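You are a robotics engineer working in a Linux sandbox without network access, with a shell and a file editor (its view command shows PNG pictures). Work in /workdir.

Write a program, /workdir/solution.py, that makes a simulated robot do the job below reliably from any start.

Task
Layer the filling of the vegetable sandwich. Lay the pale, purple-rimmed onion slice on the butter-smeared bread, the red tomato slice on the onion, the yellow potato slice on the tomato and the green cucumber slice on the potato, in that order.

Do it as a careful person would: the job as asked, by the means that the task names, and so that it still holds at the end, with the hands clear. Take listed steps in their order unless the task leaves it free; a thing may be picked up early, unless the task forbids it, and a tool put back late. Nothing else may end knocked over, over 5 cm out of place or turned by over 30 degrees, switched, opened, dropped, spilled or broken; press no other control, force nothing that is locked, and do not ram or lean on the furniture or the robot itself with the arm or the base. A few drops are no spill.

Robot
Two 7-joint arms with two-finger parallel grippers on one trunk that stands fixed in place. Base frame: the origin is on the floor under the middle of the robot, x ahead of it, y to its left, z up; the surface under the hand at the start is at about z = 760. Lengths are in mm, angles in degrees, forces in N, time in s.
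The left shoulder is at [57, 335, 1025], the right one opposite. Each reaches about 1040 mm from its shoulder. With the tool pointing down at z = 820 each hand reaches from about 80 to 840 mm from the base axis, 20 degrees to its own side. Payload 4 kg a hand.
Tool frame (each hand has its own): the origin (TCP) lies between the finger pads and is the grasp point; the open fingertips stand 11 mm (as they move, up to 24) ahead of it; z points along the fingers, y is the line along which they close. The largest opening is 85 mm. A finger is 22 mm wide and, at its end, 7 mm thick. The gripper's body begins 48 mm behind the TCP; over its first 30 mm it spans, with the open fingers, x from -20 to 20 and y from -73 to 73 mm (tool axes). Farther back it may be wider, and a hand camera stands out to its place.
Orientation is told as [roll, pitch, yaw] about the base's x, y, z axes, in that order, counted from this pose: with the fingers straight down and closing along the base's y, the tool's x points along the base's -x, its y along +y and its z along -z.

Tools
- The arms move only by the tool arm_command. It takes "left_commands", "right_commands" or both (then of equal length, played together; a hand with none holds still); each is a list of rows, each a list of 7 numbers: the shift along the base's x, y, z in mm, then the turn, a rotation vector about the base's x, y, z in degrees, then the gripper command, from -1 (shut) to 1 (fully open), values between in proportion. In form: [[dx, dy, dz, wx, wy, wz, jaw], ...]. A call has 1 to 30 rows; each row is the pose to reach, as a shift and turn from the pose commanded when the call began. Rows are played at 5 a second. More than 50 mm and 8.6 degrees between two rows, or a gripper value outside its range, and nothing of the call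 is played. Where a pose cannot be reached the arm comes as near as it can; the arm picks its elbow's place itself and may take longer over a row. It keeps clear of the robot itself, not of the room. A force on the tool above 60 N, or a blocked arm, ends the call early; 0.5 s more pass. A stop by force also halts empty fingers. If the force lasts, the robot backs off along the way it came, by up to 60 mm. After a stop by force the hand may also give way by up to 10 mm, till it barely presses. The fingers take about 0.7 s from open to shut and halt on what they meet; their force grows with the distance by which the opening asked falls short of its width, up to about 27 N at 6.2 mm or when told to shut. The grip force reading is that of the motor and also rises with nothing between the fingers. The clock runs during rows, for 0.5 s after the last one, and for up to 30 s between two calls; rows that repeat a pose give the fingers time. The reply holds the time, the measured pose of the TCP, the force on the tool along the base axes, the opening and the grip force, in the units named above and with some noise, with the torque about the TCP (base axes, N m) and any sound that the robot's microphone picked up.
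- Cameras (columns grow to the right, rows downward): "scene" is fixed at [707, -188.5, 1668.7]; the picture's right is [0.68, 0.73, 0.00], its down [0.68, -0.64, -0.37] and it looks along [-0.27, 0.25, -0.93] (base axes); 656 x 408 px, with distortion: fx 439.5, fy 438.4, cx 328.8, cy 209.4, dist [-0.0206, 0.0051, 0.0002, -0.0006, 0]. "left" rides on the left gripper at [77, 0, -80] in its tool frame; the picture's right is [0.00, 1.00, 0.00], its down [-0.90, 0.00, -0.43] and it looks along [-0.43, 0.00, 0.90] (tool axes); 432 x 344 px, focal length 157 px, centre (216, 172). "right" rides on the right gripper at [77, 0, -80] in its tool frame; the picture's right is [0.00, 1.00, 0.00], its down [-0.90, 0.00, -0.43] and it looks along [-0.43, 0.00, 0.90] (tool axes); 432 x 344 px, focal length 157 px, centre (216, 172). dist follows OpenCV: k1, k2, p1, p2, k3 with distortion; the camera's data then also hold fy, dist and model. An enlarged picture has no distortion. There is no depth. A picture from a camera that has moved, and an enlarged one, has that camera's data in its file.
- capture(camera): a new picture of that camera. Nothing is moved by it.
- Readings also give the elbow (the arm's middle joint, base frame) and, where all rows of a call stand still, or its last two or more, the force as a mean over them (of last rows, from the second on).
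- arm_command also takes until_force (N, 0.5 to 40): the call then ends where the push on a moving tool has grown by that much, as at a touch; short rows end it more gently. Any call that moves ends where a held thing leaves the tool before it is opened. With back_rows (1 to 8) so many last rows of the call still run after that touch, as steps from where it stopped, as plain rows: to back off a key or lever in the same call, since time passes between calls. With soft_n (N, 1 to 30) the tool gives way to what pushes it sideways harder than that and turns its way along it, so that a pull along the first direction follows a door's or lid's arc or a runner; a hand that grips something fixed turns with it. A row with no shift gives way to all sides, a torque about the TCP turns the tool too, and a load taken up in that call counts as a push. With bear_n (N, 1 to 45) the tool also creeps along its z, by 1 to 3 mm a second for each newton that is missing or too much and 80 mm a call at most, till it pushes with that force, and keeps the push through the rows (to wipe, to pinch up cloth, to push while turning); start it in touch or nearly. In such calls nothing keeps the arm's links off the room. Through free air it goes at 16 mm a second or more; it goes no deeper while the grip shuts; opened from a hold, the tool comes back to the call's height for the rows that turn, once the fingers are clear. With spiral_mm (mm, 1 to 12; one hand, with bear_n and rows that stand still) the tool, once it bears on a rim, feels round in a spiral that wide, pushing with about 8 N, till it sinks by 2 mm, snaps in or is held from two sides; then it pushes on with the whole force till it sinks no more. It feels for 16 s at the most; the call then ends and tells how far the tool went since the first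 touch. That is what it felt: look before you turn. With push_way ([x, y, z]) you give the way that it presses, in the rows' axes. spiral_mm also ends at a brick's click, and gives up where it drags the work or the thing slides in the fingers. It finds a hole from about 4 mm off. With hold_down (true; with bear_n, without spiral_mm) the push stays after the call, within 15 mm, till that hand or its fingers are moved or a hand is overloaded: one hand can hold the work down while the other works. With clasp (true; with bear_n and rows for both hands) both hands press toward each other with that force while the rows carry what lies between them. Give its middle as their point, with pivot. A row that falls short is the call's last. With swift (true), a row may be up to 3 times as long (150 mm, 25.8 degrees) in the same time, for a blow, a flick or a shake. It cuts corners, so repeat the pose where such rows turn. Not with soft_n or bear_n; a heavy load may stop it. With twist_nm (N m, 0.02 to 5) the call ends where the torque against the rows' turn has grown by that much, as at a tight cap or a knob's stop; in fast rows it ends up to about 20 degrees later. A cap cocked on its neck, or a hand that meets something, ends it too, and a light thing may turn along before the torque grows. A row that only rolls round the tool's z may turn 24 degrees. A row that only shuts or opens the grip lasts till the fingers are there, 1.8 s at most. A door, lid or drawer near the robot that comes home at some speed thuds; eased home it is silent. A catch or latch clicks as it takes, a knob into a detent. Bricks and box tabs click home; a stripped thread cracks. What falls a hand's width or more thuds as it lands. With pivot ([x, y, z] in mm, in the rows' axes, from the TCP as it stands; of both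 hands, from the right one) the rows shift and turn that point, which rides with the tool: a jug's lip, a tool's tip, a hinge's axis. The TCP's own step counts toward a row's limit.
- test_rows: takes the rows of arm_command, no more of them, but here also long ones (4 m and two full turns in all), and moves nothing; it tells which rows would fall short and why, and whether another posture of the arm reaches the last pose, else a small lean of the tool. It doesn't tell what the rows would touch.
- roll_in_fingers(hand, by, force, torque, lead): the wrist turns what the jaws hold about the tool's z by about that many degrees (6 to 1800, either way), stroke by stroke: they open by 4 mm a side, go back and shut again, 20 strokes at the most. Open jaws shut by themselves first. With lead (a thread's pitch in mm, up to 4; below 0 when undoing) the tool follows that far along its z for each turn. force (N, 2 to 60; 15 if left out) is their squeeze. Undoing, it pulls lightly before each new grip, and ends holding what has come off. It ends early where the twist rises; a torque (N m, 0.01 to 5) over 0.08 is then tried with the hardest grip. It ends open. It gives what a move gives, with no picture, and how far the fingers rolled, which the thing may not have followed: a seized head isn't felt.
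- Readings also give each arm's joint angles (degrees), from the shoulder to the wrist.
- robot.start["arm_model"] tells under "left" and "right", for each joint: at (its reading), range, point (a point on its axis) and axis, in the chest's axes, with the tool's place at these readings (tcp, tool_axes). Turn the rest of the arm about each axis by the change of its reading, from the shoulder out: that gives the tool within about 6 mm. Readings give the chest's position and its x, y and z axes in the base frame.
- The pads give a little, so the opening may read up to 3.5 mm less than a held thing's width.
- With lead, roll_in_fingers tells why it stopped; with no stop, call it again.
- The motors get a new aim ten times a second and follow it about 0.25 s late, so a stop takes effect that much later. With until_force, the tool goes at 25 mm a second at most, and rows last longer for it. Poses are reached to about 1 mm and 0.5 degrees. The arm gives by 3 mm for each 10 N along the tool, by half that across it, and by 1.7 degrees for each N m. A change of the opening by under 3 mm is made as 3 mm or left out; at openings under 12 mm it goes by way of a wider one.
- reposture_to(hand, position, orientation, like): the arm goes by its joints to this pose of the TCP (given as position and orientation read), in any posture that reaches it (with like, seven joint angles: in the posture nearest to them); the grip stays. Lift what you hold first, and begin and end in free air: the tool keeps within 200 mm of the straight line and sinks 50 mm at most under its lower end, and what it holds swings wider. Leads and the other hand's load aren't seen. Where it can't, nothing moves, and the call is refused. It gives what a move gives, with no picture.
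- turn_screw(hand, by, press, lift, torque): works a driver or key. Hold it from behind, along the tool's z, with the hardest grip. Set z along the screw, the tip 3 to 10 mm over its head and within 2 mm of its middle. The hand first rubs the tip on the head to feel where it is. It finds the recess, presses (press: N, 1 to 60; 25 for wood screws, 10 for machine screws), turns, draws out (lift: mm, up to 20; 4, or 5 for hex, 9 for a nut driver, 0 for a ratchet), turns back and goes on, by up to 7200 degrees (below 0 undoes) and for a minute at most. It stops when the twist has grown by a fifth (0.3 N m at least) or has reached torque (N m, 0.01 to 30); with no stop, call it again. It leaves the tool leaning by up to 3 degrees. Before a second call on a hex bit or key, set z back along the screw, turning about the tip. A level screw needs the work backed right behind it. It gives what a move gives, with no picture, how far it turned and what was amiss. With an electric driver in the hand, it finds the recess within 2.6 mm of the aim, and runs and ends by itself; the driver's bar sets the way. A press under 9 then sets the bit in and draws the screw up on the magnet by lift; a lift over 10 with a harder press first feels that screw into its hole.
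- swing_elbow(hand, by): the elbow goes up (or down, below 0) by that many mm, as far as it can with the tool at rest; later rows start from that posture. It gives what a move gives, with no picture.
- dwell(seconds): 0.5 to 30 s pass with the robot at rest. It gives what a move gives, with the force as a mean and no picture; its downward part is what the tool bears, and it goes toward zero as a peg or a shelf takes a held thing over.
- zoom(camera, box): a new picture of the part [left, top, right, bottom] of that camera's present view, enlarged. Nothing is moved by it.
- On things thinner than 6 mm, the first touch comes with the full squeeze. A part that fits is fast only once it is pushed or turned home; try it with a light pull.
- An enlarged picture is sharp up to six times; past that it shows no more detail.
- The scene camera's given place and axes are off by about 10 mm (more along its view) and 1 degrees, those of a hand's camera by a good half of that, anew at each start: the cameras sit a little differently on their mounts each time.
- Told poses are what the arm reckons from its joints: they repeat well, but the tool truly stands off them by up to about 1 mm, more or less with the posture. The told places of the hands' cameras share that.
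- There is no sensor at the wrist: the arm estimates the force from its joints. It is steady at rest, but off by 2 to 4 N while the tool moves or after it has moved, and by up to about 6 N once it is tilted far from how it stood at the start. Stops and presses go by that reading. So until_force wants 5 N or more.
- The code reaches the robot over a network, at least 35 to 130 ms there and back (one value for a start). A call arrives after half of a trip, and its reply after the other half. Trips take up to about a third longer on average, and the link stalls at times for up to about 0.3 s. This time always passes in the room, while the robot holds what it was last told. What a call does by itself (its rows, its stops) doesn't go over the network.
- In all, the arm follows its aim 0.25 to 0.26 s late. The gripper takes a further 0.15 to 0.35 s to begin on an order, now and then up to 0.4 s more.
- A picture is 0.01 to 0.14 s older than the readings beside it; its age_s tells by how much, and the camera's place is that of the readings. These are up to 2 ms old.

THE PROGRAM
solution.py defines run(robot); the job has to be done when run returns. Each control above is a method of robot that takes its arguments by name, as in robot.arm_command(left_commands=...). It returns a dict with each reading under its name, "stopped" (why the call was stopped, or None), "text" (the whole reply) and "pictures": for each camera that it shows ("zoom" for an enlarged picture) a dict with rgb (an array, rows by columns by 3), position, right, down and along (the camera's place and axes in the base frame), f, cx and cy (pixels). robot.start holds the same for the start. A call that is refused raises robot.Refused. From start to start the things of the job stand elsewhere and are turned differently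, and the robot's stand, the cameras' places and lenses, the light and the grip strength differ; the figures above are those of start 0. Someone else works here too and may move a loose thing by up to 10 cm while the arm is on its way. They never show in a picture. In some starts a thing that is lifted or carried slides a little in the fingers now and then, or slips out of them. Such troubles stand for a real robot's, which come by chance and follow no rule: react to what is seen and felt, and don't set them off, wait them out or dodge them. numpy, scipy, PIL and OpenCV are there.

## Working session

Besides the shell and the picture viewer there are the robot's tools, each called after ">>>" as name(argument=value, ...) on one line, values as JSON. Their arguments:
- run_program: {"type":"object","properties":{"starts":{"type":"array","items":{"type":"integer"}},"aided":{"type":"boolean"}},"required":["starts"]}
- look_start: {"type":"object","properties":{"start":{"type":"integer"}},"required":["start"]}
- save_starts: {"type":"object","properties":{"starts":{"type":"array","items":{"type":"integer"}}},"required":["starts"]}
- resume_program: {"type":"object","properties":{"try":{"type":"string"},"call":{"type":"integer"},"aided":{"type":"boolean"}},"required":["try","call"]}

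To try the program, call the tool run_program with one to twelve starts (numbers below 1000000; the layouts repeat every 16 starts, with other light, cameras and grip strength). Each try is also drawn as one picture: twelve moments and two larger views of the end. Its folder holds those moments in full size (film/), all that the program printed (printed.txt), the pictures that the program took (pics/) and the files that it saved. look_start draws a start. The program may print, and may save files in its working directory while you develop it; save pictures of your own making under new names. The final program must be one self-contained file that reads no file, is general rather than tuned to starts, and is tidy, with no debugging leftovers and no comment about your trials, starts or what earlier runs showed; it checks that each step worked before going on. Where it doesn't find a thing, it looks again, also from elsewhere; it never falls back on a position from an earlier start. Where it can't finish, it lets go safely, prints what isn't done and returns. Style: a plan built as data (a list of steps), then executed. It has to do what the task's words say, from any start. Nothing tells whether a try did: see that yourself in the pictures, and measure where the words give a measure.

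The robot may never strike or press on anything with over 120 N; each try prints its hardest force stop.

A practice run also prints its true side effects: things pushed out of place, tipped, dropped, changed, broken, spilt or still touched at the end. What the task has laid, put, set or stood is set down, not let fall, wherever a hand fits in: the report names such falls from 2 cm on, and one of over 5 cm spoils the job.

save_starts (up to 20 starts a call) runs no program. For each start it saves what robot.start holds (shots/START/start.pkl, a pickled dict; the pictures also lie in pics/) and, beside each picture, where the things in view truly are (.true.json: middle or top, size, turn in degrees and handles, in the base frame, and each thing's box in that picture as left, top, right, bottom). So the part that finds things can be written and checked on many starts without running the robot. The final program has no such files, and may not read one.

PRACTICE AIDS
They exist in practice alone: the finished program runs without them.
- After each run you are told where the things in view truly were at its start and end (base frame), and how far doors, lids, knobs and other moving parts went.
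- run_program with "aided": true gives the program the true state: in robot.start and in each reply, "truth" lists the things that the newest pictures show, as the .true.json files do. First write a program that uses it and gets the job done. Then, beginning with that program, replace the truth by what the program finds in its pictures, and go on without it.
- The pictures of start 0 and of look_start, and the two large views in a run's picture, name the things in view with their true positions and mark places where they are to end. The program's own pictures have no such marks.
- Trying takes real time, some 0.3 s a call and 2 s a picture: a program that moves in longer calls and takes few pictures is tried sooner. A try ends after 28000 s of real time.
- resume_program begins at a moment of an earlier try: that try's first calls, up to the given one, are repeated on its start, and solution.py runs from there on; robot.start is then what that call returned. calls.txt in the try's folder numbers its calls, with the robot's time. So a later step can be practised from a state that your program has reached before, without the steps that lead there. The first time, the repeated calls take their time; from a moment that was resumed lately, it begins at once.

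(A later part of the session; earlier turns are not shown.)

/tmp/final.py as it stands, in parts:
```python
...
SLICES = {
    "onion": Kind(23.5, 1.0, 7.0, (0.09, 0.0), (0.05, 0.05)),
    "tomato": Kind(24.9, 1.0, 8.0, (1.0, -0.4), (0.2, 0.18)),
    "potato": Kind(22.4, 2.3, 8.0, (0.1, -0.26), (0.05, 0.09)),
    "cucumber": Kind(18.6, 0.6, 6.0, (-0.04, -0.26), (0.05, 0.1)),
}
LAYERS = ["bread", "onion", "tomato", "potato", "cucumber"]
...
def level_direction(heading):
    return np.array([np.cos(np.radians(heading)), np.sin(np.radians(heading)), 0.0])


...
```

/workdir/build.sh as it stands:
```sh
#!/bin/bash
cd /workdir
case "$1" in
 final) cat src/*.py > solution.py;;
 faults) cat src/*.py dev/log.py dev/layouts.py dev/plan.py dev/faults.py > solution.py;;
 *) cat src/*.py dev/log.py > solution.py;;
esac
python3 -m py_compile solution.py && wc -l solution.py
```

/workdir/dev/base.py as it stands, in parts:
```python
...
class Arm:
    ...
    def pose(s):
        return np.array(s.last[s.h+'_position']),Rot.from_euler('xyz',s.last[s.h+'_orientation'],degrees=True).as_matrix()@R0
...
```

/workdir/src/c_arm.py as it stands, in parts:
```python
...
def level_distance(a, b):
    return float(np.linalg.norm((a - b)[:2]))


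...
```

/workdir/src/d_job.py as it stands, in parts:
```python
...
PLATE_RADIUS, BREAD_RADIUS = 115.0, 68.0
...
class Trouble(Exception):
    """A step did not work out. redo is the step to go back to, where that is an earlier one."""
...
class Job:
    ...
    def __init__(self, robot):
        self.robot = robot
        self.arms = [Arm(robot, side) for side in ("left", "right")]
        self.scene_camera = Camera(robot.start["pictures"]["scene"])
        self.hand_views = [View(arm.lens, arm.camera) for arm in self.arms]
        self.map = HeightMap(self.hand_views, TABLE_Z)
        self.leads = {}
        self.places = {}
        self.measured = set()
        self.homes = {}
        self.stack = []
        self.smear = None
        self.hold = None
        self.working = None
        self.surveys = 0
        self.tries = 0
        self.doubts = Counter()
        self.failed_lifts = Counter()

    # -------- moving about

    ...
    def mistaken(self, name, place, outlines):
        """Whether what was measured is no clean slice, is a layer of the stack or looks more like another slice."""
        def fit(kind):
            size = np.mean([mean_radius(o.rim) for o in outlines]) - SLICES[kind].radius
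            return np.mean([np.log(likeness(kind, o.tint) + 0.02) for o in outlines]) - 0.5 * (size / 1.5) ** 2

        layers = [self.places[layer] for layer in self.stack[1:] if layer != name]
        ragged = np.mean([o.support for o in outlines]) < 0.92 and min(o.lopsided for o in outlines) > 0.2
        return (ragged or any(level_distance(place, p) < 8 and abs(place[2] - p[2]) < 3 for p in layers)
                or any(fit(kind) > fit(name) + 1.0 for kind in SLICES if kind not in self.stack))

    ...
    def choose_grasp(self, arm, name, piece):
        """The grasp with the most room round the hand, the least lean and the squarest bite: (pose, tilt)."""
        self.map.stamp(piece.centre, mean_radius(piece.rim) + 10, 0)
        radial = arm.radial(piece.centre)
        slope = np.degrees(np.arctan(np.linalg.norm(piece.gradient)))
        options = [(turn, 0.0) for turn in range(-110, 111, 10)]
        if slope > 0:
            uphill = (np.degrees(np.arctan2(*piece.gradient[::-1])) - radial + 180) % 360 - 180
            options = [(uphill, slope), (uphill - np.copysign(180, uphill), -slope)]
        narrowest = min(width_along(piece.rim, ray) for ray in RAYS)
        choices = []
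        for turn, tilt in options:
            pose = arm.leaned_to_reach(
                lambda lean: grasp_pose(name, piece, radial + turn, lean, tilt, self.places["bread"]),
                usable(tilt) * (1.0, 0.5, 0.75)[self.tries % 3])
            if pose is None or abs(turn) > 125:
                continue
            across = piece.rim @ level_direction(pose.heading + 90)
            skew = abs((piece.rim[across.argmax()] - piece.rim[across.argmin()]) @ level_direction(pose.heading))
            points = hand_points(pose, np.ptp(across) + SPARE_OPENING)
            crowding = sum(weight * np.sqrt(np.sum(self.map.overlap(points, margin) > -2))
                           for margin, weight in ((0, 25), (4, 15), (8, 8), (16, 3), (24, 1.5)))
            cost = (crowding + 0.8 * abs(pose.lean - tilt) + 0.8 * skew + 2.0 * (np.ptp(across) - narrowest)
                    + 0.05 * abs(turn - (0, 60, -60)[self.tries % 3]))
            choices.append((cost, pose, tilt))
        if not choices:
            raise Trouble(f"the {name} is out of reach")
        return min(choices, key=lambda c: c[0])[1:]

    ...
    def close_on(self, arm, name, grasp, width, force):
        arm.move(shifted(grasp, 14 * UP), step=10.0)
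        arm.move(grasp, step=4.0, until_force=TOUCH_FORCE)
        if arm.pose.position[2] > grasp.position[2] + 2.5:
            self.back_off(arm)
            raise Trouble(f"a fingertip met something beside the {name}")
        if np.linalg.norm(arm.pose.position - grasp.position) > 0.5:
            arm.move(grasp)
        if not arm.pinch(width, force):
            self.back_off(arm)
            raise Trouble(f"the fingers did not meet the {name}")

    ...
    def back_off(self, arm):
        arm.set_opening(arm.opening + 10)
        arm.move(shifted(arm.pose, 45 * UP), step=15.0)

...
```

View /workdir/runs/025_start375/film.png

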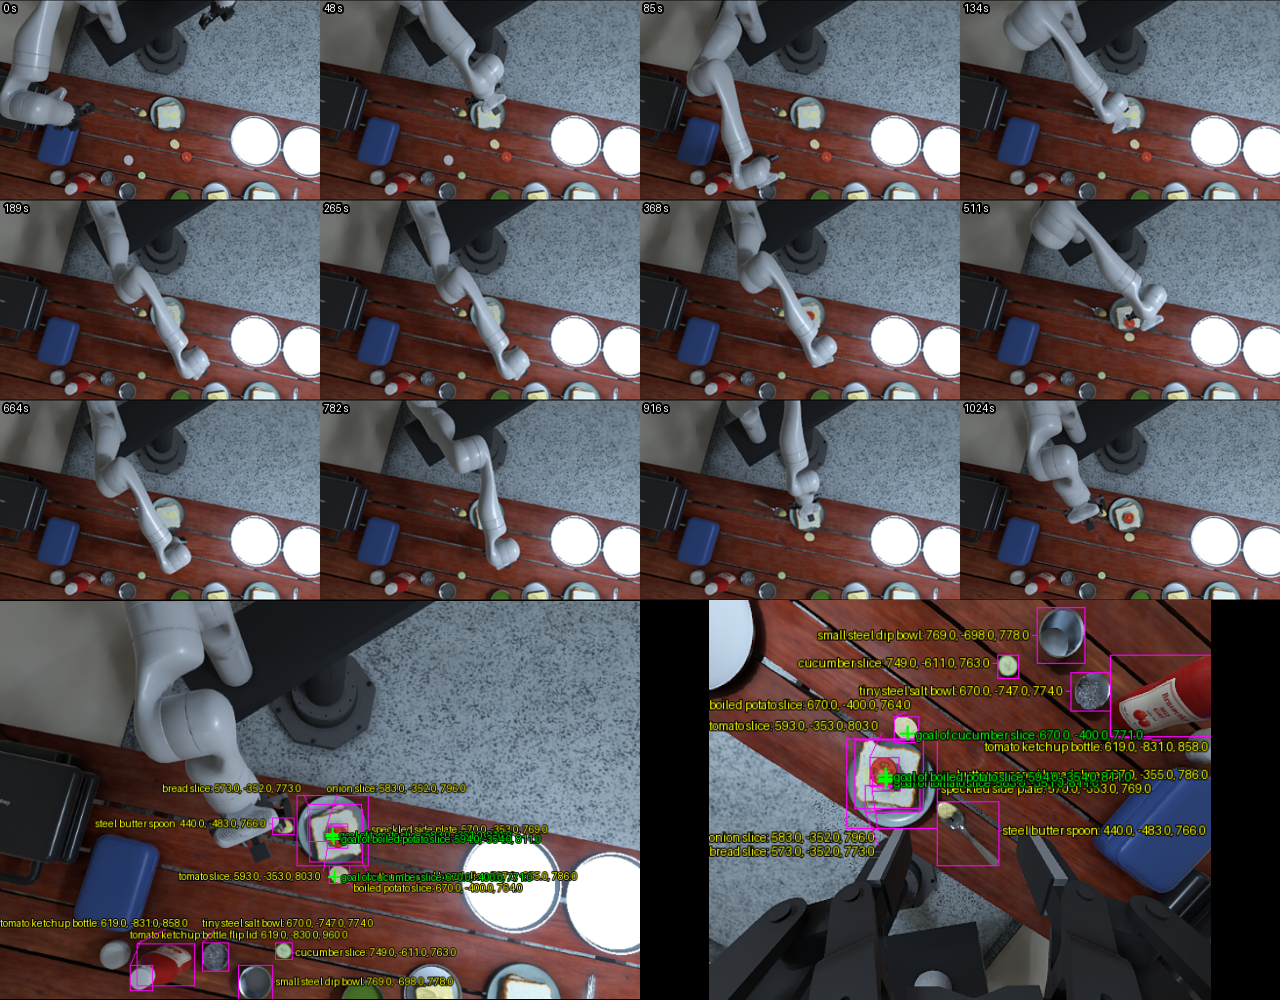

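```bash
cd /workdir && python3 - <<'E'
def sub(f,a,b):
    s=open(f).read(); assert s.count(a)==1,(f,a); open(f,'w').write(s.replace(a,b))
f='src/d_job.py'
sub(f,'''            cost = (crowding + 0.8 * abs(pose.lean - tilt) + 0.8 * skew + 2.0 * (np.ptp(across) - narrowest)
                    + 0.05 * abs(turn - (0, 60, -60)[self.tries % 3]))
''','''            tips = points[points[:, 2] < piece.centre[2] + 5]
            inroad = max(PLATE_RADIUS - min(level_distance(tip, self.places["bread"]) for tip in tips), 0.0)
            repeat = np.sum(np.cos(np.radians(np.subtract(self.bumps[name], pose.heading))) ** 4)
            cost = (crowding + 3.0 * inroad + 80.0 * repeat + 0.8 * abs(pose.lean - tilt) + 0.8 * skew
                    + 2.0 * (np.ptp(across) - narrowest) + 0.05 * abs(turn - (0, 60, -60)[self.tries % 3]))
''')
sub(f,'''        """The grasp with the most room round the hand, the least lean and the squarest bite: (pose, tilt)."""
''','''        """The grasp with the most room round the hand, the least lean and the squarest bite: (pose, tilt).

        It keeps the fingertips away from the bread and its plate, and off headings at which they met something.
        """
''')
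sub(f,'''            self.back_off(arm)
            raise Trouble(f"a fingertip met''','''            self.bumps[name].append(grasp.heading)
            self.back_off(arm)
            raise Trouble(f"a fingertip met''')
sub(f,'''        self.failed_lifts = Counter()
''','''        self.failed_lifts = Counter()
        self.bumps = {name: [] for name in SLICES}
''')
sub(f,'any(level_distance(place, p) < 8 and abs(place[2] - p[2]) < 3 for p in layers)','any(level_distance(place, p) < 25 and abs(place[2] - p[2]) < 3 for p in layers)')
E
sed -n '/^def hand_points/,/^class Arm/p' src/c_arm.py; awk 'length>120{print FILENAME": "FNR": "length}' src/*.py
```

```text
def hand_points(pose, opening):
    """Points on the outside of a held slice, the fingers, knuckles, body, camera and wrist."""
    tip, gap = fingertip(opening), opening / 2
    blocks = [((-22, 22), (10,), tip), ((-11, 0, 11), (gap + 1, gap + 8), tip), ((-11, 11), (gap + 14,), tip - 25),
              ((-18, 18), (gap + 15, gap + 32), tip - 45), ((-38, 0, 38), (0, 40, 65), -55),
              ((55, 80, 105), (0, 28), -62), ((-48, 0, 48), (0, 48), -140)]
    points = [(x, side * y, z) for xs, ys, z in blocks for x in xs for y in ys for side in (-1, 1)]
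    return pose.position + np.array(points) @ tool_axes(pose.heading, pose.lean).T


class Arm:
```

```bash
cd /workdir && python3 - <<'E'
def sub(f,a,b):
    s=open(f).read(); assert s.count(a)==1,(f,a); open(f,'w').write(s.replace(a,b))
f='src/d_job.py'
sub(f,'''            tips = points[points[:, 2] < piece.centre[2] + 5]
''','''            tips = piece.centre + np.outer((-1, 1), level_direction(pose.heading + 90)) * (np.ptp(across) / 2 + 10)
''')
E
awk 'length>120{print FILENAME": "FNR": "length}' src/*.py
cat > dev/plan.py <<'E'
def _PLANF(k):
    f=[.3,.4,.5,.6]
    if k==7: return {'potato':('carry',.4,False),'cucumber':('carry',.6,False)}
    return {n:('carry',f[(k+i)%4],False) for i,n in enumerate(LAYERS[1:]) if (i+k)%2==0}
E
./build.sh faults
```

```text
1405 solution.py
```

>>> run_program(starts=[375,368,370,372,373,376,379,382], aided=true)

```text
start 375: the program ran to its end; ended at 712 s after 539 calls; force stops 0; side effects: none; picture: runs/026_start375/film.png
truly, at the start (base frame, mm): onion slice middle [652.0, -626.0, 764.0], turned -59.0 degrees; butter-smeared bread slice middle [586.0, -349.0, 786.0]; tomato slice middle [794.0, -383.0, 764.0], turned -36.0 degrees; boiled potato slice middle [712.0, -398.0, 764.0], turned 138.0 degrees; cucumber slice middle [749.0, -611.0, 763.0], turned -173.0 degrees; lunch box lid middle [394.0, -850.0, 827.0], turned to -0.0 degrees (shut 0.0, open 105.0); tomato ketchup bottle flip lid middle [619.0, -830.0, 960.0], turned to -0.0 degrees (shut 0.0, open 150.0); steel butter spoon middle [440.0, -483.0, 766.0], turned 32.0 degrees; lunch box middle [396.0, -848.0, 782.0], turned -47.0 degrees; tomato ketchup bottle middle [619.0, -831.0, 858.0], turned -143.0 degrees;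 tiny steel salt bowl middle [670.0, -747.0, 774.0], turned -135.0 degrees; dial middle [538.0, -933.0, 808.0], turned to 0.0 degrees (shut 0.0, open 355.0); kitchen timer middle [538.0, -933.0, 777.0], turned -135.0 degrees; sandwich press switch middle [273.0, -959.0, 788.0], turned to -7.0 degrees (shut -7.0, open 7.0); bread slice middle [573.0, -344.0, 773.0]; speckled side plate middle [570.0, -344.0, 769.0], turned -135.0 degrees
truly, at the end (base frame, mm): onion slice middle [586.0, -346.0, 795.0], turned -54.0 degrees; butter-smeared bread slice middle [586.0, -349.0, 785.0]; tomato slice middle [589.0, -347.0, 803.0], turned -41.0 degrees; boiled potato slice middle [585.0, -347.0, 812.0], turned -156.0 degrees; cucumber slice middle [586.0, -347.0, 819.0], turned -5.0 degrees; steel butter spoon middle [440.0, -483.0, 766.0], turned 32.0 degrees; bread slice middle [573.0, -343.0, 773.0]; speckled side plate middle [570.0, -343.0, 769.0], turned -135.0 degrees; tomato ketchup bottle flip lid middle [619.0, -830.0, 960.0], turned to -0.0 degrees (shut 0.0, open 150.0); tiny steel salt bowl middle [670.0, -747.0, 774.0], turned -135.0 degrees; tomato ketchup bottle middle [619.0, -831.0, 858.0], turned -143.0 degrees; small steel dip bowl middle [769.0, -698.0, 778.0], turned -135.0 degrees; lunch box lid middle [394.0, -850.0, 827.0], turned to -0.0 degrees (shut 0.0, open 105.0)
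truly, parts that move: lunch box lid turns from 0 (shut) to 105 (open) degrees: -0 at the start, -0 to -0 on the way, -0 at the end; tomato ketchup bottle flip lid turns from 0 (shut) to 150 (open) degrees: -0 at the start, -0 to -0 on the way, -0 at the end; dial turns from 0 (shut) to 355 (open) degrees: 0 at the start, 0 to 0 on the way, 0 at the end; sandwich press switch turns from -7 (shut) to 7 (open) degrees: -7 at the start, -7 to -7 on the way, -7 at the end
lay potato: the potato is not in the fingers
pick potato: the views of the potato do not agree
pick potato: the potato is not where it was expected
lay cucumber: the cucumber is not in the fingers
pick cucumber: the cucumber is not where it was expected
pick cucumber: the cucumber is not in the fingers
pick cucumber: the cucumber is not in the fingers
Done: onion, tomato, potato and cucumber lie on the buttered bread in that order.

start 368: the program ran to its end; ended at 595 s after 449 calls; force stops 0; side effects: none; picture: runs/026_start368/film.png
truly, at the start (base frame, mm): onion slice middle [714.0, 34.0, 764.0], turned -94.0 degrees; butter-smeared bread slice middle [462.0, -33.0, 786.0]; tomato slice middle [595.0, 128.0, 764.0], turned -18.0 degrees; boiled potato slice middle [424.0, 117.0, 764.0], turned -96.0 degrees; cucumber slice middle [796.0, -19.0, 763.0], turned 112.0 degrees; steel butter spoon middle [453.0, -231.0, 766.0], turned 77.0 degrees; bread slice middle [448.0, -38.0, 773.0]; speckled side plate middle [446.0, -41.0, 769.0], turned -90.0 degrees; steel plate of salad slices middle [490.0, 405.0, 769.0], turned -90.0 degrees; block of soft butter middle [785.0, 261.0, 777.0]; steel butter dish middle [785.0, 260.0, 767.0], turned -90.0 degrees;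 steel bowl of green chutney middle [828.0, 100.0, 782.0], turned -90.0 degrees
truly, at the end (base frame, mm): onion slice middle [461.0, -32.0, 795.0], turned -145.0 degrees; butter-smeared bread slice middle [462.0, -33.0, 786.0]; tomato slice middle [462.0, -34.0, 803.0], turned -89.0 degrees; boiled potato slice middle [463.0, -35.0, 811.0], turned -82.0 degrees; cucumber slice middle [462.0, -35.0, 819.0], turned 48.0 degrees; lunch box lid middle [680.0, -523.0, 827.0], turned to -0.0 degrees (shut 0.0, open 105.0); steel plate of salad slices middle [490.0, 405.0, 769.0], turned -90.0 degrees; lunch box middle [680.0, -520.0, 782.0], turned -2.0 degrees; steel plate of onion and potato middle [490.0, 660.0, 769.0], turned -90.0 degrees; tomato ketchup bottle flip lid middle [825.0, -350.0, 960.0], turned to -0.0 degrees (shut 0.0, open 150.0); bread slice middle [762.0, 468.0, 786.0]; sandwich press switch middle [671.0, -685.0, 788.0], turned to -7.0 degrees (shut -7.0, open 7.0); bread slice middle [759.0, 470.0, 773.0]; plate of spare bread middle [760.0, 470.0, 769.0], turned -50.0 degrees; sandwich press lid middle [557.0, -795.0, 853.0], turned to -0.0 degrees (shut 0.0, open 100.0); tomato ketchup bottle middle [825.0, -350.0, 858.0], turned -98.0 degrees
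truly, parts that move: lunch box lid turns from 0 (shut) to 105 (open) degrees: -0 at the start, -0 to -0 on the way, -0 at the end; tomato ketchup bottle flip lid turns from 0 (shut) to 150 (open) degrees: -0 at the start, -0 to -0 on the way, -0 at the end; sandwich press switch turns from -7 (shut) to 7 (open) degrees: -7 at the start, -7 to -7 on the way, -7 at the end; sandwich press lid turns from 0 (shut) to 100 (open) degrees: -0 at the start, -0 to -0 on the way, -0 at the end; dial turns from 0 (shut) to 355 (open) degrees: 0 at the start, 0 to 0 on the way, 0 at the end
lay onion: the onion is not in the fingers
pick onion: the onion is not where it was expected
lay potato: the potato is not in the fingers
Done: onion, tomato, potato and cucumber lie on the buttered bread in that order.

start 370: the program ran to its end; ended at 659 s after 457 calls; force stops 0; side effects: none; picture: runs/026_start370/film.png
truly, at the start (base frame, mm): onion slice middle [665.0, -105.0, 764.0], turned -64.0 degrees; butter-smeared bread slice middle [462.0, -33.0, 786.0]; tomato slice middle [403.0, 172.0, 764.0], turned -12.0 degrees; boiled potato slice middle [538.0, 187.0, 764.0], turned -71.0 degrees; cucumber slice middle [683.0, -10.0, 763.0], turned -66.0 degrees; steel butter spoon middle [453.0, -231.0, 766.0], turned 77.0 degrees; bread slice middle [448.0, -38.0, 773.0]; speckled side plate middle [446.0, -41.0, 769.0], turned -90.0 degrees; steel plate of salad slices middle [490.0, 405.0, 769.0], turned -90.0 degrees; tiny steel salt bowl middle [802.0, -255.0, 774.0], turned -90.0 degrees; small steel dip bowl middle [838.0, -150.0, 778.0], turned -90.0 degrees; tomato ketchup bottle middle [825.0, -350.0, 858.0], turned -98.0 degrees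; block of soft butter middle [785.0, 261.0, 777.0]; steel butter dish middle [785.0, 260.0, 767.0], turned -90.0 degrees; steel bowl of green chutney middle [828.0, 100.0, 782.0], turned -90.0 degrees; bread slice middle [762.0, 468.0, 786.0]
truly, at the end (base frame, mm): onion slice middle [461.0, -32.0, 795.0], turned 121.0 degrees; butter-smeared bread slice middle [462.0, -33.0, 786.0]; tomato slice middle [461.0, -31.0, 803.0], turned -11.0 degrees; boiled potato slice middle [461.0, -31.0, 812.0], turned -129.0 degrees; cucumber slice middle [461.0, -30.0, 819.0], turned -79.0 degrees; lunch box lid middle [680.0, -523.0, 827.0], turned to -0.0 degrees (shut 0.0, open 105.0); steel plate of salad slices middle [490.0, 405.0, 769.0], turned -90.0 degrees; lunch box middle [680.0, -520.0, 782.0], turned -2.0 degrees; steel plate of onion and potato middle [490.0, 660.0, 769.0], turned -90.0 degrees; plate of spare bread middle [760.0, 470.0, 769.0], turned -50.0 degrees; sandwich press lid middle [557.0, -795.0, 853.0], turned to -0.0 degrees (shut 0.0, open 100.0); tomato ketchup bottle middle [825.0, -350.0, 858.0], turned -98.0 degrees; steel butter spoon middle [453.0, -231.0, 766.0], turned 77.0 degrees; dial middle [840.0, -480.0, 808.0], turned to 0.0 degrees (shut 0.0, open 355.0); sandwich press middle [534.0, -795.0, 794.0], turned 90.0 degrees; kitchen timer middle [840.0, -480.0, 777.0], turned -90.0 degrees
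truly, parts that move: lunch box lid turns from 0 (shut) to 105 (open) degrees: -0 at the start, -0 to -0 on the way, -0 at the end; dial turns from 0 (shut) to 355 (open) degrees: 0 at the start, 0 to 0 on the way, 0 at the end; sandwich press lid turns from 0 (shut) to 100 (open) degrees: -0 at the start, -0 to -0 on the way, -0 at the end; tomato ketchup bottle flip lid turns from 0 (shut) to 150 (open) degrees: -0 at the start, -0 to -0 on the way, -0 at the end
lay onion: the onion is not in the fingers
pick onion: the views of the onion do not agree
lay potato: the potato is not in the fingers
Done: onion, tomato, potato and cucumber lie on the buttered bread in that order.

start 372: the program ran to its end; ended at 652 s after 451 calls; force stops 0; side effects: none; picture: runs/026_start372/film.png
truly, at the start (base frame, mm): onion slice middle [688.0, -210.0, 764.0], turned -137.0 degrees; butter-smeared bread slice middle [462.0, -33.0, 786.0]; tomato slice middle [692.0, 32.0, 764.0], turned -23.0 degrees; boiled potato slice middle [454.0, 85.0, 764.0], turned -177.0 degrees; cucumber slice middle [529.0, 152.0, 763.0], turned 153.0 degrees; steel plate of salad slices middle [490.0, 405.0, 769.0], turned -90.0 degrees; steel butter spoon middle [453.0, -231.0, 766.0], turned 77.0 degrees; bread slice middle [448.0, -38.0, 773.0]; speckled side plate middle [446.0, -41.0, 769.0], turned -90.0 degrees; tomato ketchup bottle flip lid middle [825.0, -350.0, 960.0], turned to -0.0 degrees (shut 0.0, open 150.0); block of soft butter middle [785.0, 261.0, 777.0]; steel butter dish middle [785.0, 260.0, 767.0], turned -90.0 degrees; tiny steel salt bowl middle [802.0, -255.0, 774.0], turned -90.0 degrees; tomato ketchup bottle middle [825.0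, -350.0, 858.0], turned -98.0 degrees; bread slice middle [762.0, 468.0, 786.0]; bread slice middle [759.0, 470.0, 773.0]
truly, at the end (base frame, mm): onion slice middle [459.0, -33.0, 795.0], turned -4.0 degrees; butter-smeared bread slice middle [462.0, -33.0, 785.0]; tomato slice middle [461.0, -31.0, 803.0], turned -28.0 degrees; boiled potato slice middle [460.0, -32.0, 812.0], turned 97.0 degrees; cucumber slice middle [462.0, -33.0, 819.0], turned 122.0 degrees; lunch box lid middle [680.0, -523.0, 827.0], turned to -0.0 degrees (shut 0.0, open 105.0); steel plate of salad slices middle [490.0, 405.0, 769.0], turned -90.0 degrees; lunch box middle [680.0, -520.0, 782.0], turned -2.0 degrees; steel plate of onion and potato middle [490.0, 660.0, 769.0], turned -90.0 degrees; tomato ketchup bottle flip lid middle [825.0, -350.0, 960.0], turned to -0.0 degrees (shut 0.0, open 150.0); sandwich press switch middle [671.0, -685.0, 788.0], turned to -7.0 degrees (shut -7.0, open 7.0); sandwich press lid middle [557.0, -795.0, 853.0], turned to -0.0 degrees (shut 0.0, open 100.0); tomato ketchup bottle middle [825.0, -350.0, 858.0], turned -98.0 degrees; steel butter spoon middle [453.0, -231.0, 766.0], turned 77.0 degrees; dial middle [840.0, -480.0, 808.0], turned to 0.0 degrees (shut 0.0, open 355.0); sandwich press middle [534.0, -795.0, 794.0], turned 90.0 degrees
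truly, parts that move: tomato ketchup bottle flip lid turns from 0 (shut) to 150 (open) degrees: -0 at the start, -0 to -0 on the way, -0 at the end; lunch box lid turns from 0 (shut) to 105 (open) degrees: -0 at the start, -0 to -0 on the way, -0 at the end; sandwich press switch turns from -7 (shut) to 7 (open) degrees: -7 at the start, -7 to -7 on the way, -7 at the end; sandwich press lid turns from 0 (shut) to 100 (open) degrees: -0 at the start, -0 to -0 on the way, -0 at the end; dial turns from 0 (shut) to 355 (open) degrees: 0 at the start, 0 to 0 on the way, 0 at the end
lay onion: the onion is not in the fingers
pick onion: the views of the onion do not agree
pick onion: the onion is not where it was expected
lay potato: the potato is not in the fingers
Done: onion, tomato, potato and cucumber lie on the buttered bread in that order.

start 373: the program ran to its end; ended at 710 s after 512 calls; force stops 0; side effects: none; picture: runs/026_start373/film.png
truly, at the start (base frame, mm): onion slice middle [591.0, -216.0, 764.0], turned -60.0 degrees; butter-smeared bread slice middle [462.0, 17.0, 786.0]; tomato slice middle [737.0, 50.0, 764.0], turned 80.0 degrees; boiled potato slice middle [673.0, 338.0, 764.0], turned 73.0 degrees; cucumber slice middle [594.0, -91.0, 763.0], turned 4.0 degrees; steel butter spoon middle [453.0, -181.0, 766.0], turned 77.0 degrees; bread slice middle [448.0, 12.0, 773.0]; speckled side plate middle [446.0, 9.0, 769.0], turned -90.0 degrees; tomato ketchup bottle flip lid middle [825.0, -300.0, 960.0], turned to -0.0 degrees (shut 0.0, open 150.0); lunch box lid middle [680.0, -473.0, 827.0], turned to -0.0 degrees (shut 0.0, open 105.0); steel plate of salad slices middle [490.0, 455.0, 769.0], turned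 -90.0 degrees; tomato ketchup bottle middle [825.0, -300.0, 858.0], turned -98.0 degrees; lunch box middle [680.0, -470.0, 782.0], turned -2.0 degrees; tiny steel salt bowl middle [802.0, -205.0, 774.0], turned -90.0 degrees; block of soft butter middle [785.0, 311.0, 777.0]; steel butter dish middle [785.0, 310.0, 767.0], turned -90.0 degrees
truly, at the end (base frame, mm): onion slice middle [460.0, 18.0, 795.0], turned -11.0 degrees; butter-smeared bread slice middle [462.0, 17.0, 786.0]; tomato slice middle [462.0, 17.0, 803.0], turned -12.0 degrees; boiled potato slice middle [462.0, 16.0, 811.0], turned -76.0 degrees; cucumber slice middle [463.0, 17.0, 819.0], turned 124.0 degrees; lunch box lid middle [680.0, -473.0, 827.0], turned to -0.0 degrees (shut 0.0, open 105.0); steel plate of salad slices middle [490.0, 455.0, 769.0], turned -90.0 degrees; sandwich press lid middle [557.0, -745.0, 853.0], turned to -0.0 degrees (shut 0.0, open 100.0); bread slice middle [762.0, 518.0, 786.0]; tomato ketchup bottle flip lid middle [825.0, -300.0, 960.0], turned to -0.0 degrees (shut 0.0, open 150.0); steel plate of onion and potato middle [490.0, 710.0, 769.0], turned -90.0 degrees; sandwich press middle [534.0, -745.0, 794.0], turned 90.0 degrees; bread slice middle [759.0, 520.0, 773.0]; plate of spare bread middle [760.0, 520.0, 769.0], turned -50.0 degrees; dial middle [840.0, -430.0, 808.0], turned to 0.0 degrees (shut 0.0, open 355.0); tomato ketchup bottle middle [825.0, -300.0, 858.0], turned -98.0 degrees
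truly, parts that move: tomato ketchup bottle flip lid turns from 0 (shut) to 150 (open) degrees: -0 at the start, -0 to -0 on the way, -0 at the end; lunch box lid turns from 0 (shut) to 105 (open) degrees: -0 at the start, -0 to -0 on the way, -0 at the end; sandwich press lid turns from 0 (shut) to 100 (open) degrees: -0 at the start, -0 to -0 on the way, -0 at the end; dial turns from 0 (shut) to 355 (open) degrees: 0 at the start, 0 to 0 on the way, 0 at the end; sandwich press switch turns from -7 (shut) to 7 (open) degrees: -7 at the start, -7 to -7 on the way, -7 at the end
lay tomato: the tomato is not in the fingers
pick tomato: the tomato is not where it was expected
pick potato: the potato is not in the fingers
lay cucumber: the cucumber is not in the fingers
Done: onion, tomato, potato and cucumber lie on the buttered bread in that order.

start 376: the program ran to its end; ended at 684 s after 486 calls; force stops 0; side effects: none; picture: runs/026_start376/film.png
truly, at the start (base frame, mm): onion slice middle [810.0, -53.0, 764.0], turned 111.0 degrees; butter-smeared bread slice middle [462.0, -83.0, 786.0]; tomato slice middle [590.0, 156.0, 764.0], turned -96.0 degrees; boiled potato slice middle [583.0, -66.0, 764.0], turned -90.0 degrees; cucumber slice middle [835.0, -126.0, 763.0], turned -13.0 degrees; steel butter spoon middle [453.0, -281.0, 766.0], turned 77.0 degrees; bread slice middle [448.0, -88.0, 773.0]; speckled side plate middle [446.0, -90.0, 769.0], turned -90.0 degrees; steel plate of salad slices middle [490.0, 355.0, 769.0], turned -90.0 degrees; block of soft butter middle [785.0, 211.0, 777.0]; steel butter dish middle [785.0, 210.0, 767.0], turned -90.0 degrees; tomato ketchup bottle flip lid middle [825.0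, -400.0, 960.0], turned to -0.0 degrees (shut 0.0, open 150.0); steel bowl of green chutney middle [828.0, 50.0, 782.0], turned -90.0 degrees; tiny steel salt bowl middle [802.0, -305.0, 774.0], turned -90.0 degrees; bread slice middle [762.0, 418.0, 786.0]; tomato ketchup bottle middle [825.0, -400.0, 858.0], turned -98.0 degrees
truly, at the end (base frame, mm): onion slice middle [461.0, -82.0, 795.0], turned -163.0 degrees; butter-smeared bread slice middle [462.0, -83.0, 785.0]; tomato slice middle [460.0, -82.0, 803.0], turned -114.0 degrees; boiled potato slice middle [459.0, -84.0, 811.0], turned -8.0 degrees; cucumber slice middle [458.0, -84.0, 819.0], turned 114.0 degrees; lunch box lid middle [680.0, -573.0, 827.0], turned to -0.0 degrees (shut 0.0, open 105.0); steel plate of salad slices middle [490.0, 355.0, 769.0], turned -90.0 degrees; steel plate of onion and potato middle [490.0, 610.0, 769.0], turned -90.0 degrees; tomato ketchup bottle flip lid middle [825.0, -400.0, 960.0], turned to -0.0 degrees (shut 0.0, open 150.0); lunch box middle [680.0, -570.0, 782.0], turned -2.0 degrees; steel butter spoon middle [453.0, -281.0, 766.0], turned 77.0 degrees; bread slice middle [762.0, 418.0, 786.0]; bread slice middle [759.0, 420.0, 773.0]; tomato ketchup bottle middle [825.0, -400.0, 858.0], turned -98.0 degrees; plate of spare bread middle [760.0, 420.0, 769.0], turned -50.0 degrees; sandwich press switch middle [671.0, -735.0, 788.0], turned to -7.0 degrees (shut -7.0, open 7.0)
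truly, parts that move: tomato ketchup bottle flip lid turns from 0 (shut) to 150 (open) degrees: -0 at the start, -0 to -0 on the way, -0 at the end; lunch box lid turns from 0 (shut) to 105 (open) degrees: -0 at the start, -0 to -0 on the way, -0 at the end; sandwich press switch turns from -7 (shut) to 7 (open) degrees: -7 at the start, -7 to -7 on the way, -7 at the end; dial turns from 0 (shut) to 355 (open) degrees: 0 at the start, 0 to 0 on the way, 0 at the end; sandwich press lid turns from 0 (shut) to 100 (open) degrees: -0 at the start, -0 to -0 on the way, -0 at the end
lay onion: the onion is not in the fingers
pick onion: the views of the onion do not agree
pick onion: the onion is not where it was expected
lay potato: the potato is not in the fingers
pick potato: the views of the potato do not agree
pick potato: the potato is not where it was expected
Done: onion, tomato, potato and cucumber lie on the buttered bread in that order.

start 379: the program ran to its end; ended at 590 s after 422 calls; force stops 0; side effects: none; picture: runs/026_start379/film.png
truly, at the start (base frame, mm): onion slice middle [665.0, -295.0, 764.0], turned 111.0 degrees; butter-smeared bread slice middle [462.0, -83.0, 786.0]; tomato slice middle [580.0, 42.0, 764.0], turned -21.0 degrees; boiled potato slice middle [597.0, -58.0, 764.0], turned -27.0 degrees; cucumber slice middle [762.0, -196.0, 763.0], turned 22.0 degrees; steel butter spoon middle [453.0, -281.0, 766.0], turned 77.0 degrees; lunch box lid middle [680.0, -573.0, 827.0], turned to -0.0 degrees (shut 0.0, open 105.0); bread slice middle [448.0, -88.0, 773.0]; speckled side plate middle [446.0, -90.0, 769.0], turned -90.0 degrees; lunch box middle [680.0, -570.0, 782.0], turned -2.0 degrees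; tomato ketchup bottle middle [825.0, -400.0, 858.0], turned -98.0 degrees; steel plate of salad slices middle [490.0, 355.0, 769.0], turned -90.0 degrees; tiny steel salt bowl middle [802.0, -305.0, 774.0], turned -90.0 degrees; dial middle [840.0, -530.0, 808.0], turned to 0.0 degrees (shut 0.0, open 355.0); kitchen timer middle [840.0, -530.0, 777.0], turned -90.0 degrees; block of soft butter middle [785.0, 211.0, 777.0]
truly, at the end (base frame, mm): onion slice middle [460.0, -82.0, 795.0], turned 160.0 degrees; butter-smeared bread slice middle [462.0, -83.0, 786.0]; tomato slice middle [460.0, -83.0, 803.0], turned -150.0 degrees; boiled potato slice middle [461.0, -83.0, 812.0], turned -23.0 degrees; cucumber slice middle [460.0, -83.0, 819.0], turned 119.0 degrees; lunch box lid middle [680.0, -573.0, 827.0], turned to -0.0 degrees (shut 0.0, open 105.0); steel plate of salad slices middle [490.0, 355.0, 769.0], turned -90.0 degrees; steel plate of onion and potato middle [490.0, 610.0, 769.0], turned -90.0 degrees; lunch box middle [680.0, -570.0, 782.0], turned -2.0 degrees; steel butter spoon middle [453.0, -281.0, 766.0], turned 77.0 degrees; bread slice middle [762.0, 418.0, 786.0]; bread slice middle [759.0, 420.0, 773.0]; tomato ketchup bottle middle [825.0, -400.0, 858.0], turned -98.0 degrees; plate of spare bread middle [760.0, 420.0, 769.0], turned -50.0 degrees; steel chutney spoon middle [762.0, 571.0, 766.0], turned -6.0 degrees; dial middle [840.0, -530.0, 808.0], turned to 0.0 degrees (shut 0.0, open 355.0)
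truly, parts that move: lunch box lid turns from 0 (shut) to 105 (open) degrees: -0 at the start, -0 to -0 on the way, -0 at the end; dial turns from 0 (shut) to 355 (open) degrees: 0 at the start, 0 to 0 on the way, 0 at the end; tomato ketchup bottle flip lid turns from 0 (shut) to 150 (open) degrees: -0 at the start, -0 to -0 on the way, -0 at the end; sandwich press lid turns from 0 (shut) to 100 (open) degrees: -0 at the start, -0 to -0 on the way, -0 at the end
lay tomato: the tomato is not in the fingers
lay cucumber: the cucumber is not in the fingers
pick cucumber: the cucumber is not where it was expected
pick cucumber: the cucumber is not where it was expected
Done: onion, tomato, potato and cucumber lie on the buttered bread in that order.

start 382: the program ran to its end; ended at 641 s after 433 calls; force stops 0; side effects: none; picture: runs/026_start382/film.png
truly, at the start (base frame, mm): onion slice middle [695.0, -332.0, 764.0], turned 149.0 degrees; butter-smeared bread slice middle [462.0, -33.0, 786.0]; tomato slice middle [591.0, 215.0, 764.0], turned 55.0 degrees; boiled potato slice middle [686.0, 92.0, 764.0], turned -69.0 degrees; cucumber slice middle [626.0, -86.0, 763.0], turned 119.0 degrees; steel butter spoon middle [453.0, -231.0, 766.0], turned 77.0 degrees; steel plate of salad slices middle [490.0, 405.0, 769.0], turned -90.0 degrees; bread slice middle [448.0, -38.0, 773.0]; speckled side plate middle [446.0, -41.0, 769.0], turned -90.0 degrees; tomato ketchup bottle flip lid middle [825.0, -350.0, 960.0], turned to -0.0 degrees (shut 0.0, open 150.0); block of soft butter middle [785.0, 261.0, 777.0]; steel butter dish middle [785.0, 260.0, 767.0], turned -90.0 degrees; tomato ketchup bottle middle [825.0, -350.0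, 858.0], turned -98.0 degrees; tiny steel salt bowl middle [802.0, -255.0, 774.0], turned -90.0 degrees; lunch box lid middle [680.0, -523.0, 827.0], turned to -0.0 degrees (shut 0.0, open 105.0); steel bowl of green chutney middle [828.0, 100.0, 782.0], turned -90.0 degrees
truly, at the end (base frame, mm): onion slice middle [461.0, -32.0, 795.0], turned 166.0 degrees; butter-smeared bread slice middle [462.0, -33.0, 786.0]; tomato slice middle [461.0, -31.0, 803.0], turned 76.0 degrees; boiled potato slice middle [462.0, -32.0, 812.0], turned -123.0 degrees; cucumber slice middle [463.0, -31.0, 819.0], turned 172.0 degrees; lunch box lid middle [680.0, -523.0, 827.0], turned to -0.0 degrees (shut 0.0, open 105.0); steel plate of salad slices middle [490.0, 405.0, 769.0], turned -90.0 degrees; lunch box middle [680.0, -520.0, 782.0], turned -2.0 degrees; steel plate of onion and potato middle [490.0, 660.0, 769.0], turned -90.0 degrees; tomato ketchup bottle flip lid middle [825.0, -350.0, 960.0], turned to -0.0 degrees (shut 0.0, open 150.0); bread slice middle [762.0, 468.0, 786.0]; bread slice middle [759.0, 470.0, 773.0]; plate of spare bread middle [760.0, 470.0, 769.0], turned -50.0 degrees; sandwich press lid middle [557.0, -795.0, 853.0], turned to -0.0 degrees (shut 0.0, open 100.0); tomato ketchup bottle middle [825.0, -350.0, 858.0], turned -98.0 degrees; steel butter spoon middle [453.0, -231.0, 766.0], turned 77.0 degrees
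truly, parts that move: tomato ketchup bottle flip lid turns from 0 (shut) to 150 (open) degrees: -0 at the start, -0 to -0 on the way, -0 at the end; lunch box lid turns from 0 (shut) to 105 (open) degrees: -0 at the start, -0 to -0 on the way, -0 at the end; sandwich press lid turns from 0 (shut) to 100 (open) degrees: -0 at the start, -0 to -0 on the way, -0 at the end; dial turns from 0 (shut) to 355 (open) degrees: 0 at the start, 0 to 0 on the way, 0 at the end; sandwich press switch turns from -7 (shut) to 7 (open) degrees: -7 at the start, -7 to -7 on the way, -7 at the end
lay onion: the onion is not in the fingers
pick onion: the onion is not where it was expected
pick onion: the onion is not where it was expected
lay potato: the potato is not in the fingers
pick potato: the potato is not where it was expected
Done: onion, tomato, potato and cucumber lie on the buttered bread in that order.
```

```bash
cd /workdir && cp -r src keep/src_026 && grep -v -E " tri " runs/026_start373/log.txt | sed -n '/== pick potato try 0/,/== check potato/p' | cut -c1-170; echo; grep -v -E " tri " runs/026_start375/log.txt | sed -n '/FAULT cucumber/,/== check cucumber/p' | cut -c1-170 | head -50; grep -h SOUND runs/026_*/log.txt | head -5
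```

```text
 342.6 == pick potato try 0
 349.1  sight left potato [672.1, 337.3, 768.0] err [-0.9, -0.7, 0.0] cam z 1014.0 lean 0.0
 354.9  measure potato ([672.0, 337.1, 768.8], 'err', [-1.0, -0.9, 0.8], 'grad', [0.02, -0.01], [39.8, 48.7])
 354.9  grasp left potato turn -70 lean 0 tilt 0
 403.7      jaw 41.2 40.7 0.26
 415.8      jaw 40.7 40.7 0.32
 415.8    PINCH True vision 41.2 asked 40.7 read 40.7 gf 0.2
 423.0 !! the potato is not in the fingers
 423.0 == pick potato try 1
 427.2  sight left potato [672.1, 337.4, 768.0] err [-0.9, -0.6, 0.0] cam z 984.0 lean 0.0
 433.9  measure potato ([672.0, 337.2, 768.0], 'err', [-1.0, -0.8, 0.0], 'grad', [0.04, 0.03], [40.3, 48.8])
 433.9  grasp left potato turn 110 lean 0 tilt 0
 492.1      jaw 40.2 40.5 0.92
 492.1    PINCH True vision 41.2 asked 40.2 read 40.5 gf 1.0
 494.1    hold [0.6, -0.0, 15.6] err [-1.0, 0.2, -0.1] gf 0.8 w 40.5 tilt 0
 494.1 == lay potato try 0
 502.5    carry top 849.0 goal [410.5, 56.1, 849.0] off table 0 of 33
 502.5    hold [-2.0, -0.3, 15.6] err [-1.8, 0.8, 0.1] gf 1.4 w 40.5 tilt 0
 508.9    set down at [459.5, 17.2, 807.4] err [-2.5, 0.2, -0.6]
 508.9 == check potato try 0

 461.8 ## FAULT cucumber ('carry', 0.6, False)
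 470.8    dropped at [601.5, -446.4, 812.3]
 473.5    carry top 857.7 goal [524.9, -365.3, 857.7] off table 0 of 11
 478.3 !! the cucumber is not in the fingers
 478.3 == pick cucumber try 0
 480.3  sight right cucumber None err None cam z 974.0 lean 0.0
 480.3  measure cucumber None
 480.3 !! the cucumber is not where it was expected
 480.3 == pick cucumber try 1
 488.3  sight right cucumber [600.6, -443.7, 772.0] err [-0.4, -0.7, 6.0] cam z 993.0 lean 0.0
 493.8  measure cucumber ([600.4, -444.1, 768.3], 'err', [-0.6, -1.1, 2.3], 'grad', [0.02, 0.2], [34.5, 36.4])
 493.8  grasp right cucumber turn 100 lean 0 tilt 0
 548.4      jaw 35.0 35.3 0.89
 548.4    PINCH True vision 35.5 asked 35.0 read 35.3 gf 1.0
 555.4 !! the cucumber is not in the fingers
 555.4 == pick cucumber try 2
 560.9  sight right cucumber [604.4, -442.8, 766.0] err [0.4, -0.8, 0.0] cam z 974.0 lean 0.0
 566.5  measure cucumber ([604.5, -443.3, 767.3], 'err', [0.5, -1.3, 1.3], 'grad', [-0.09, 0.17], [35.3, 37.2])
 566.5  grasp right cucumber turn -70 lean 0 tilt 0
 617.6      jaw 35.3 35.3 0.87
 617.6    PINCH True vision 35.3 asked 35.3 read 35.3 gf 1.4
 624.5 !! the cucumber is not in the fingers
 624.5 == pick cucumber try 3
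 628.3  sight right cucumber [604.1, -443.9, 766.0] err [0.1, -0.9, 0.0] cam z 975.0 lean 0.0
 633.8  measure cucumber ([604.1, -443.9, 767.7], 'err', [0.1, -0.9, 1.7], 'grad', [-0.07, 0.09], [35.4, 37.2])
 633.8  grasp right cucumber turn -80 lean 0 tilt 0
 685.2      jaw 34.9 35.3 0.91
 685.2    PINCH True vision 35.4 asked 34.9 read 35.3 gf 1.2
 687.2    hold [1.4, -0.9, 18.5] err [0.3, -1.0, -0.9] gf 0.7 w 35.3 tilt 3
 687.2 == lay cucumber try 1
 693.4    carry top 857.2 goal [528.9, -373.4, 857.2] off table 0 of 22
 693.4    hold [1.3, -0.4, 18.5] err [1.2, -0.4, -1.1] gf 0.9 w 35.3 tilt 3
 699.6    set down at [586.4, -347.3, 814.7] err [1.4, -0.3, -1.3]
 699.6 == check cucumber try 0
```

```bash
cd /workdir && python3 - <<'E'
import glob,re,collections
rows=[]
for f in sorted(glob.glob('runs/0[12]*/log.txt')):
    L=open(f).read().splitlines(); name=None; jaws=[]
    for i,l in enumerate(L):
        m=re.search(r' grasp (\w+) (\w+)',l)
        if m: name=m[2]; jaws=[]
        m=re.search(r'jaw ([\d.]+) ([\d.]+) ([\d.]+)',l)
        if m: jaws.append(tuple(map(float,m.groups())))
        if 'PINCH True' in l and jaws:
            nxt=L[i+1] if i+1<len(L) else ''
            ok='hold' in nxt
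            rows.append((f[5:18],name,jaws[-1][2],jaws[-2][2] if len(jaws)>1 else 0,round(jaws[-1][1]-jaws[-1][0],1),ok))
import numpy as np
print(len(rows))
for n in ('onion','tomato','potato','cucumber'):
    r=[x for x in rows if x[1]==n]; F=np.array([x[2] for x in r])
    print(n,len(r),np.histogram(F,[0,.28,.35,.45,.6,.75,.9,1.05,1.2,1.5,2,9])[0])
print('weak',[(x[0],x[1],x[2],x[5]) for x in rows if x[2]<.5])
print('strong',[(x[0],x[1],x[2],x[3],x[4]) for x in rows if x[2]>1.2])
print('prev>.2',[(x[1],x[3],x[2]) for x in rows if x[3]>.2])
print('fail',[(x[0],x[1],x[2]) for x in rows if not x[5]])
E
ls /workdir /workdir/dev; grep -rl -i "dent" runs/*/printed.txt runs/*/log.txt 2>/dev/null | head
```

```text
402
onion 103 [ 0  4  8 14 19 35 18  2  3  0  0]
tomato 98 [ 0  5  9 37 22 11 10  2  1  1  0]
potato 103 [ 0  2  8 29 28 19 14  3  0  0  0]
cucumber 98 [ 0  4  5 15 12 29 14 12  6  1  0]
weak [('010_start0/lo', 'onion', 0.4, True), ('010_start7/lo', 'onion', 0.4, True), ('010_start7/lo', 'potato', 0.3, True), ('010_start8/lo', 'onion', 0.3, True), ('015_start9/lo', 'potato', 0.45, True), ('016_start112/', 'potato', 0.45, True), ('016_start113/', 'potato', 0.49, True), ('016_start115/', 'potato', 0.46, True), ('016_start116/', 'tomato', 0.49, True), ('016_start125/', 'cucumber', 0.4, True), ('016_start126/', 'tomato', 0.3, True), ('017_start213/', 'onion', 0.37, True), ('017_start214/', 'tomato', 0.4, True), ('017_start215/', 'onion', 0.43, True), ('017_start215/', 'tomato', 0.36, True), ('017_start215/', 'cucumber', 0.34, True), ('017_start217/', 'tomato', 0.45, True), ('018_start300/', 'onion', 0.33, True), ('018_start303/', 'tomato', 0.47, True), ('018_start306/', 'cucumber', 0.3, True), ('018_start307/', 'potato', 0.38, True), ('018_start308/', 'tomato', 0.38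, True), ('018_start308/', 'cucumber', 0.43, True), ('018_start309/', 'tomato', 0.4, True), ('019_start321/', 'cucumber', 0.33, True), ('019_start321/', 'cucumber', 0.45, False), ('019_start322/', 'tomato', 0.47, True), ('019_start322/', 'potato', 0.35, True), ('019_start323/', 'cucumber', 0.4, False), ('019_start324/', 'onion', 0.3, False), ('019_start325/', 'cucumber', 0.44, True), ('019_start326/', 'onion', 0.44, False), ('019_start326/', 'potato', 0.36, False), ('019_start326/', 'potato', 0.46, False), ('019_start327/', 'tomato', 0.35, True), ('019_start327/', 'tomato', 0.29, False), ('019_start328/', 'potato', 0.44, False), ('019_start328/', 'potato', 0.48, False), ('019_start329/', 'tomato', 0.31, True), ('019_start329/', 'tomato', 0.44, True), ('020_start337/', 'tomato', 0.46, True), ('020_start337/', 'tomato', 0.39, True), ('020_start339/', 'onion', 0.32, False), ('020_start340/', 'cucumber', 0.43, True), ('020_start343/', 'tomato', 0.46, True), ('020_start348/', 'onion', 0.42, True), ('020_start351/', 'tomato', 0.32, False), ('020_start351/', 'potato', 0.39, True), ('021_start358/', 'potato', 0.41, True), ('021_start367/', 'tomato', 0.49, True), ('022_start369/', 'tomato', 0.49, True), ('022_start380/', 'tomato', 0.47, True), ('022_start380/', 'potato', 0.48, True), ('023_start369/', 'potato', 0.46, True), ('023_start378/', 'potato', 0.39, True), ('025_start371/', 'cucumber', 0.45, True), ('025_start375/', 'tomato', 0.33, True), ('025_start375/', 'tomato', 0.42, True), ('025_start378/', 'onion', 0.43, True), ('025_start378/', 'potato', 0.49, True), ('025_start381/', 'tomato', 0.45, True), ('026_start368/', 'cucumber', 0.46, True), ('026_start373/', 'potato', 0.32, False), ('026_start375/', 'potato', 0.35, True), ('026_start376/', 'onion', 0.35, True), ('026_start379/',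 'tomato', 0.43, True), ('026_start379/', 'cucumber', 0.29, True), ('026_start382/', 'tomato', 0.48, True), ('026_start382/', 'potato', 0.46, True)]
strong [('010_start7/lo', 'cucumber', 1.4, 0, 0.7), ('010_start8/lo', 'tomato', 1.3, 0.7, 0.1), ('010_start8/lo', 'cucumber', 1.4, 0.3, 0.9), ('017_start217/', 'cucumber', 1.34, 0, 0.1), ('017_start220/', 'onion', 1.25, 0.2, 0.4), ('019_start321/', 'cucumber', 1.32, 0.53, 0.7), ('019_start323/', 'cucumber', 1.23, 0.33, 0.5), ('019_start329/', 'onion', 1.28, 0, -0.2), ('020_start339/', 'tomato', 1.52, 0, 1.0), ('020_start351/', 'onion', 1.25, 0, 0.2), ('020_start351/', 'cucumber', 1.8, 0, 0.6), ('021_start355/', 'cucumber', 1.32, 0.21, 0.4)]
prev>.2 [('tomato', 0.5, 1.1), ('tomato', 0.7, 1.3), ('cucumber', 0.3, 1.4), ('potato', 0.27, 0.97), ('onion', 0.27, 1.13), ('tomato', 0.22, 0.86), ('tomato', 0.27, 0.8), ('tomato', 0.22, 0.62), ('potato', 0.23, 1.04), ('cucumber', 0.34, 0.78), ('cucumber', 0.53, 1.32), ('potato', 0.25, 0.35), ('potato', 0.28, 1.16), ('cucumber', 0.28, 0.4), ('cucumber', 0.4, 0.57), ('cucumber', 0.33, 1.23), ('potato', 0.31, 0.46), ('potato', 0.33, 0.94), ('tomato', 0.28, 0.89), ('potato', 0.28, 0.68), ('potato', 0.24, 0.48), ('potato', 0.36, 0.67), ('onion', 0.36, 0.77), ('onion', 0.27, 0.92), ('potato', 0.31, 0.72), ('tomato', 0.24, 0.83), ('cucumber', 0.22, 0.63), ('cucumber', 0.21, 1.32), ('onion', 0.36, 1.1), ('onion', 0.22, 0.53), ('cucumber', 0.26, 1.18), ('cucumber', 0.24, 1.04), ('tomato', 0.25, 0.71), ('cucumber', 0.39, 0.77), ('tomato', 0.25, 0.57), ('potato', 0.23, 0.88), ('potato', 0.46, 0.75), ('potato', 0.32, 0.74), ('potato', 0.26, 0.32), ('cucumber', 0.28, 1.05)]
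fail [('015_start11/l', 'onion', 0.7), ('015_start11/l', 'potato', 0.66), ('015_start11/l', 'cucumber', 0.92), ('015_start9/lo', 'onion', 1.13), ('019_start320/', 'onion', 0.7), ('019_start321/', 'cucumber', 0.45), ('019_start321/', 'cucumber', 0.52), ('019_start322/', 'onion', 0.57), ('019_start323/', 'cucumber', 0.4), ('019_start323/', 'cucumber', 0.57), ('019_start324/', 'onion', 0.3), ('019_start326/', 'onion', 0.44), ('019_start326/', 'potato', 0.36), ('019_start326/', 'potato', 0.46), ('019_start326/', 'potato', 0.94), ('019_start327/', 'tomato', 0.29), ('019_start328/', 'potato', 0.44), ('019_start328/', 'potato', 0.48), ('020_start339/', 'onion', 0.32), ('020_start339/', 'tomato', 1.1), ('020_start339/', 'tomato', 1.52), ('020_start346/', 'potato', 0.98), ('020_start346/', 'potato', 0.72), ('020_start351/', 'tomato', 0.32), ('020_start351/', 'tomato', 0.83), ('021_start361/', 'tomato', 0.8), ('022_start380/', 'cucumber', 1.18), ('025_start375/', 'onion', 0.76), ('026_start373/', 'potato', 0.32), ('026_start375/', 'cucumber', 0.89), ('026_start375/', 'cucumber', 0.87)]
/workdir:
__pycache__
build.sh
dev
keep
pics
runs
shots
solution.py
src
start0
tab.py

/workdir/dev:
base.py
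e1.py
e2.py
e3.py
e4.py
faults.py
g0.py
layouts.py
lib.py
log.py
mont.py
plan.py
show.py
stats.py
stats2.py
sum.sh
t1.py
t10.py
t11.py
t12.py
t13.py
t14.py
t15.py
t16.py
t17.py
t18.py
t19.py
t2.py
t20.py
t21.py
t22.py
t3.py
t4.py
t5.py
t6.py
t7.py
t8.py
t9.py
runs/012_start0/log.txt
runs/012_start1/log.txt
runs/012_start10/log.txt
runs/012_start2/log.txt
runs/012_start5/log.txt
runs/012_start6/log.txt
```

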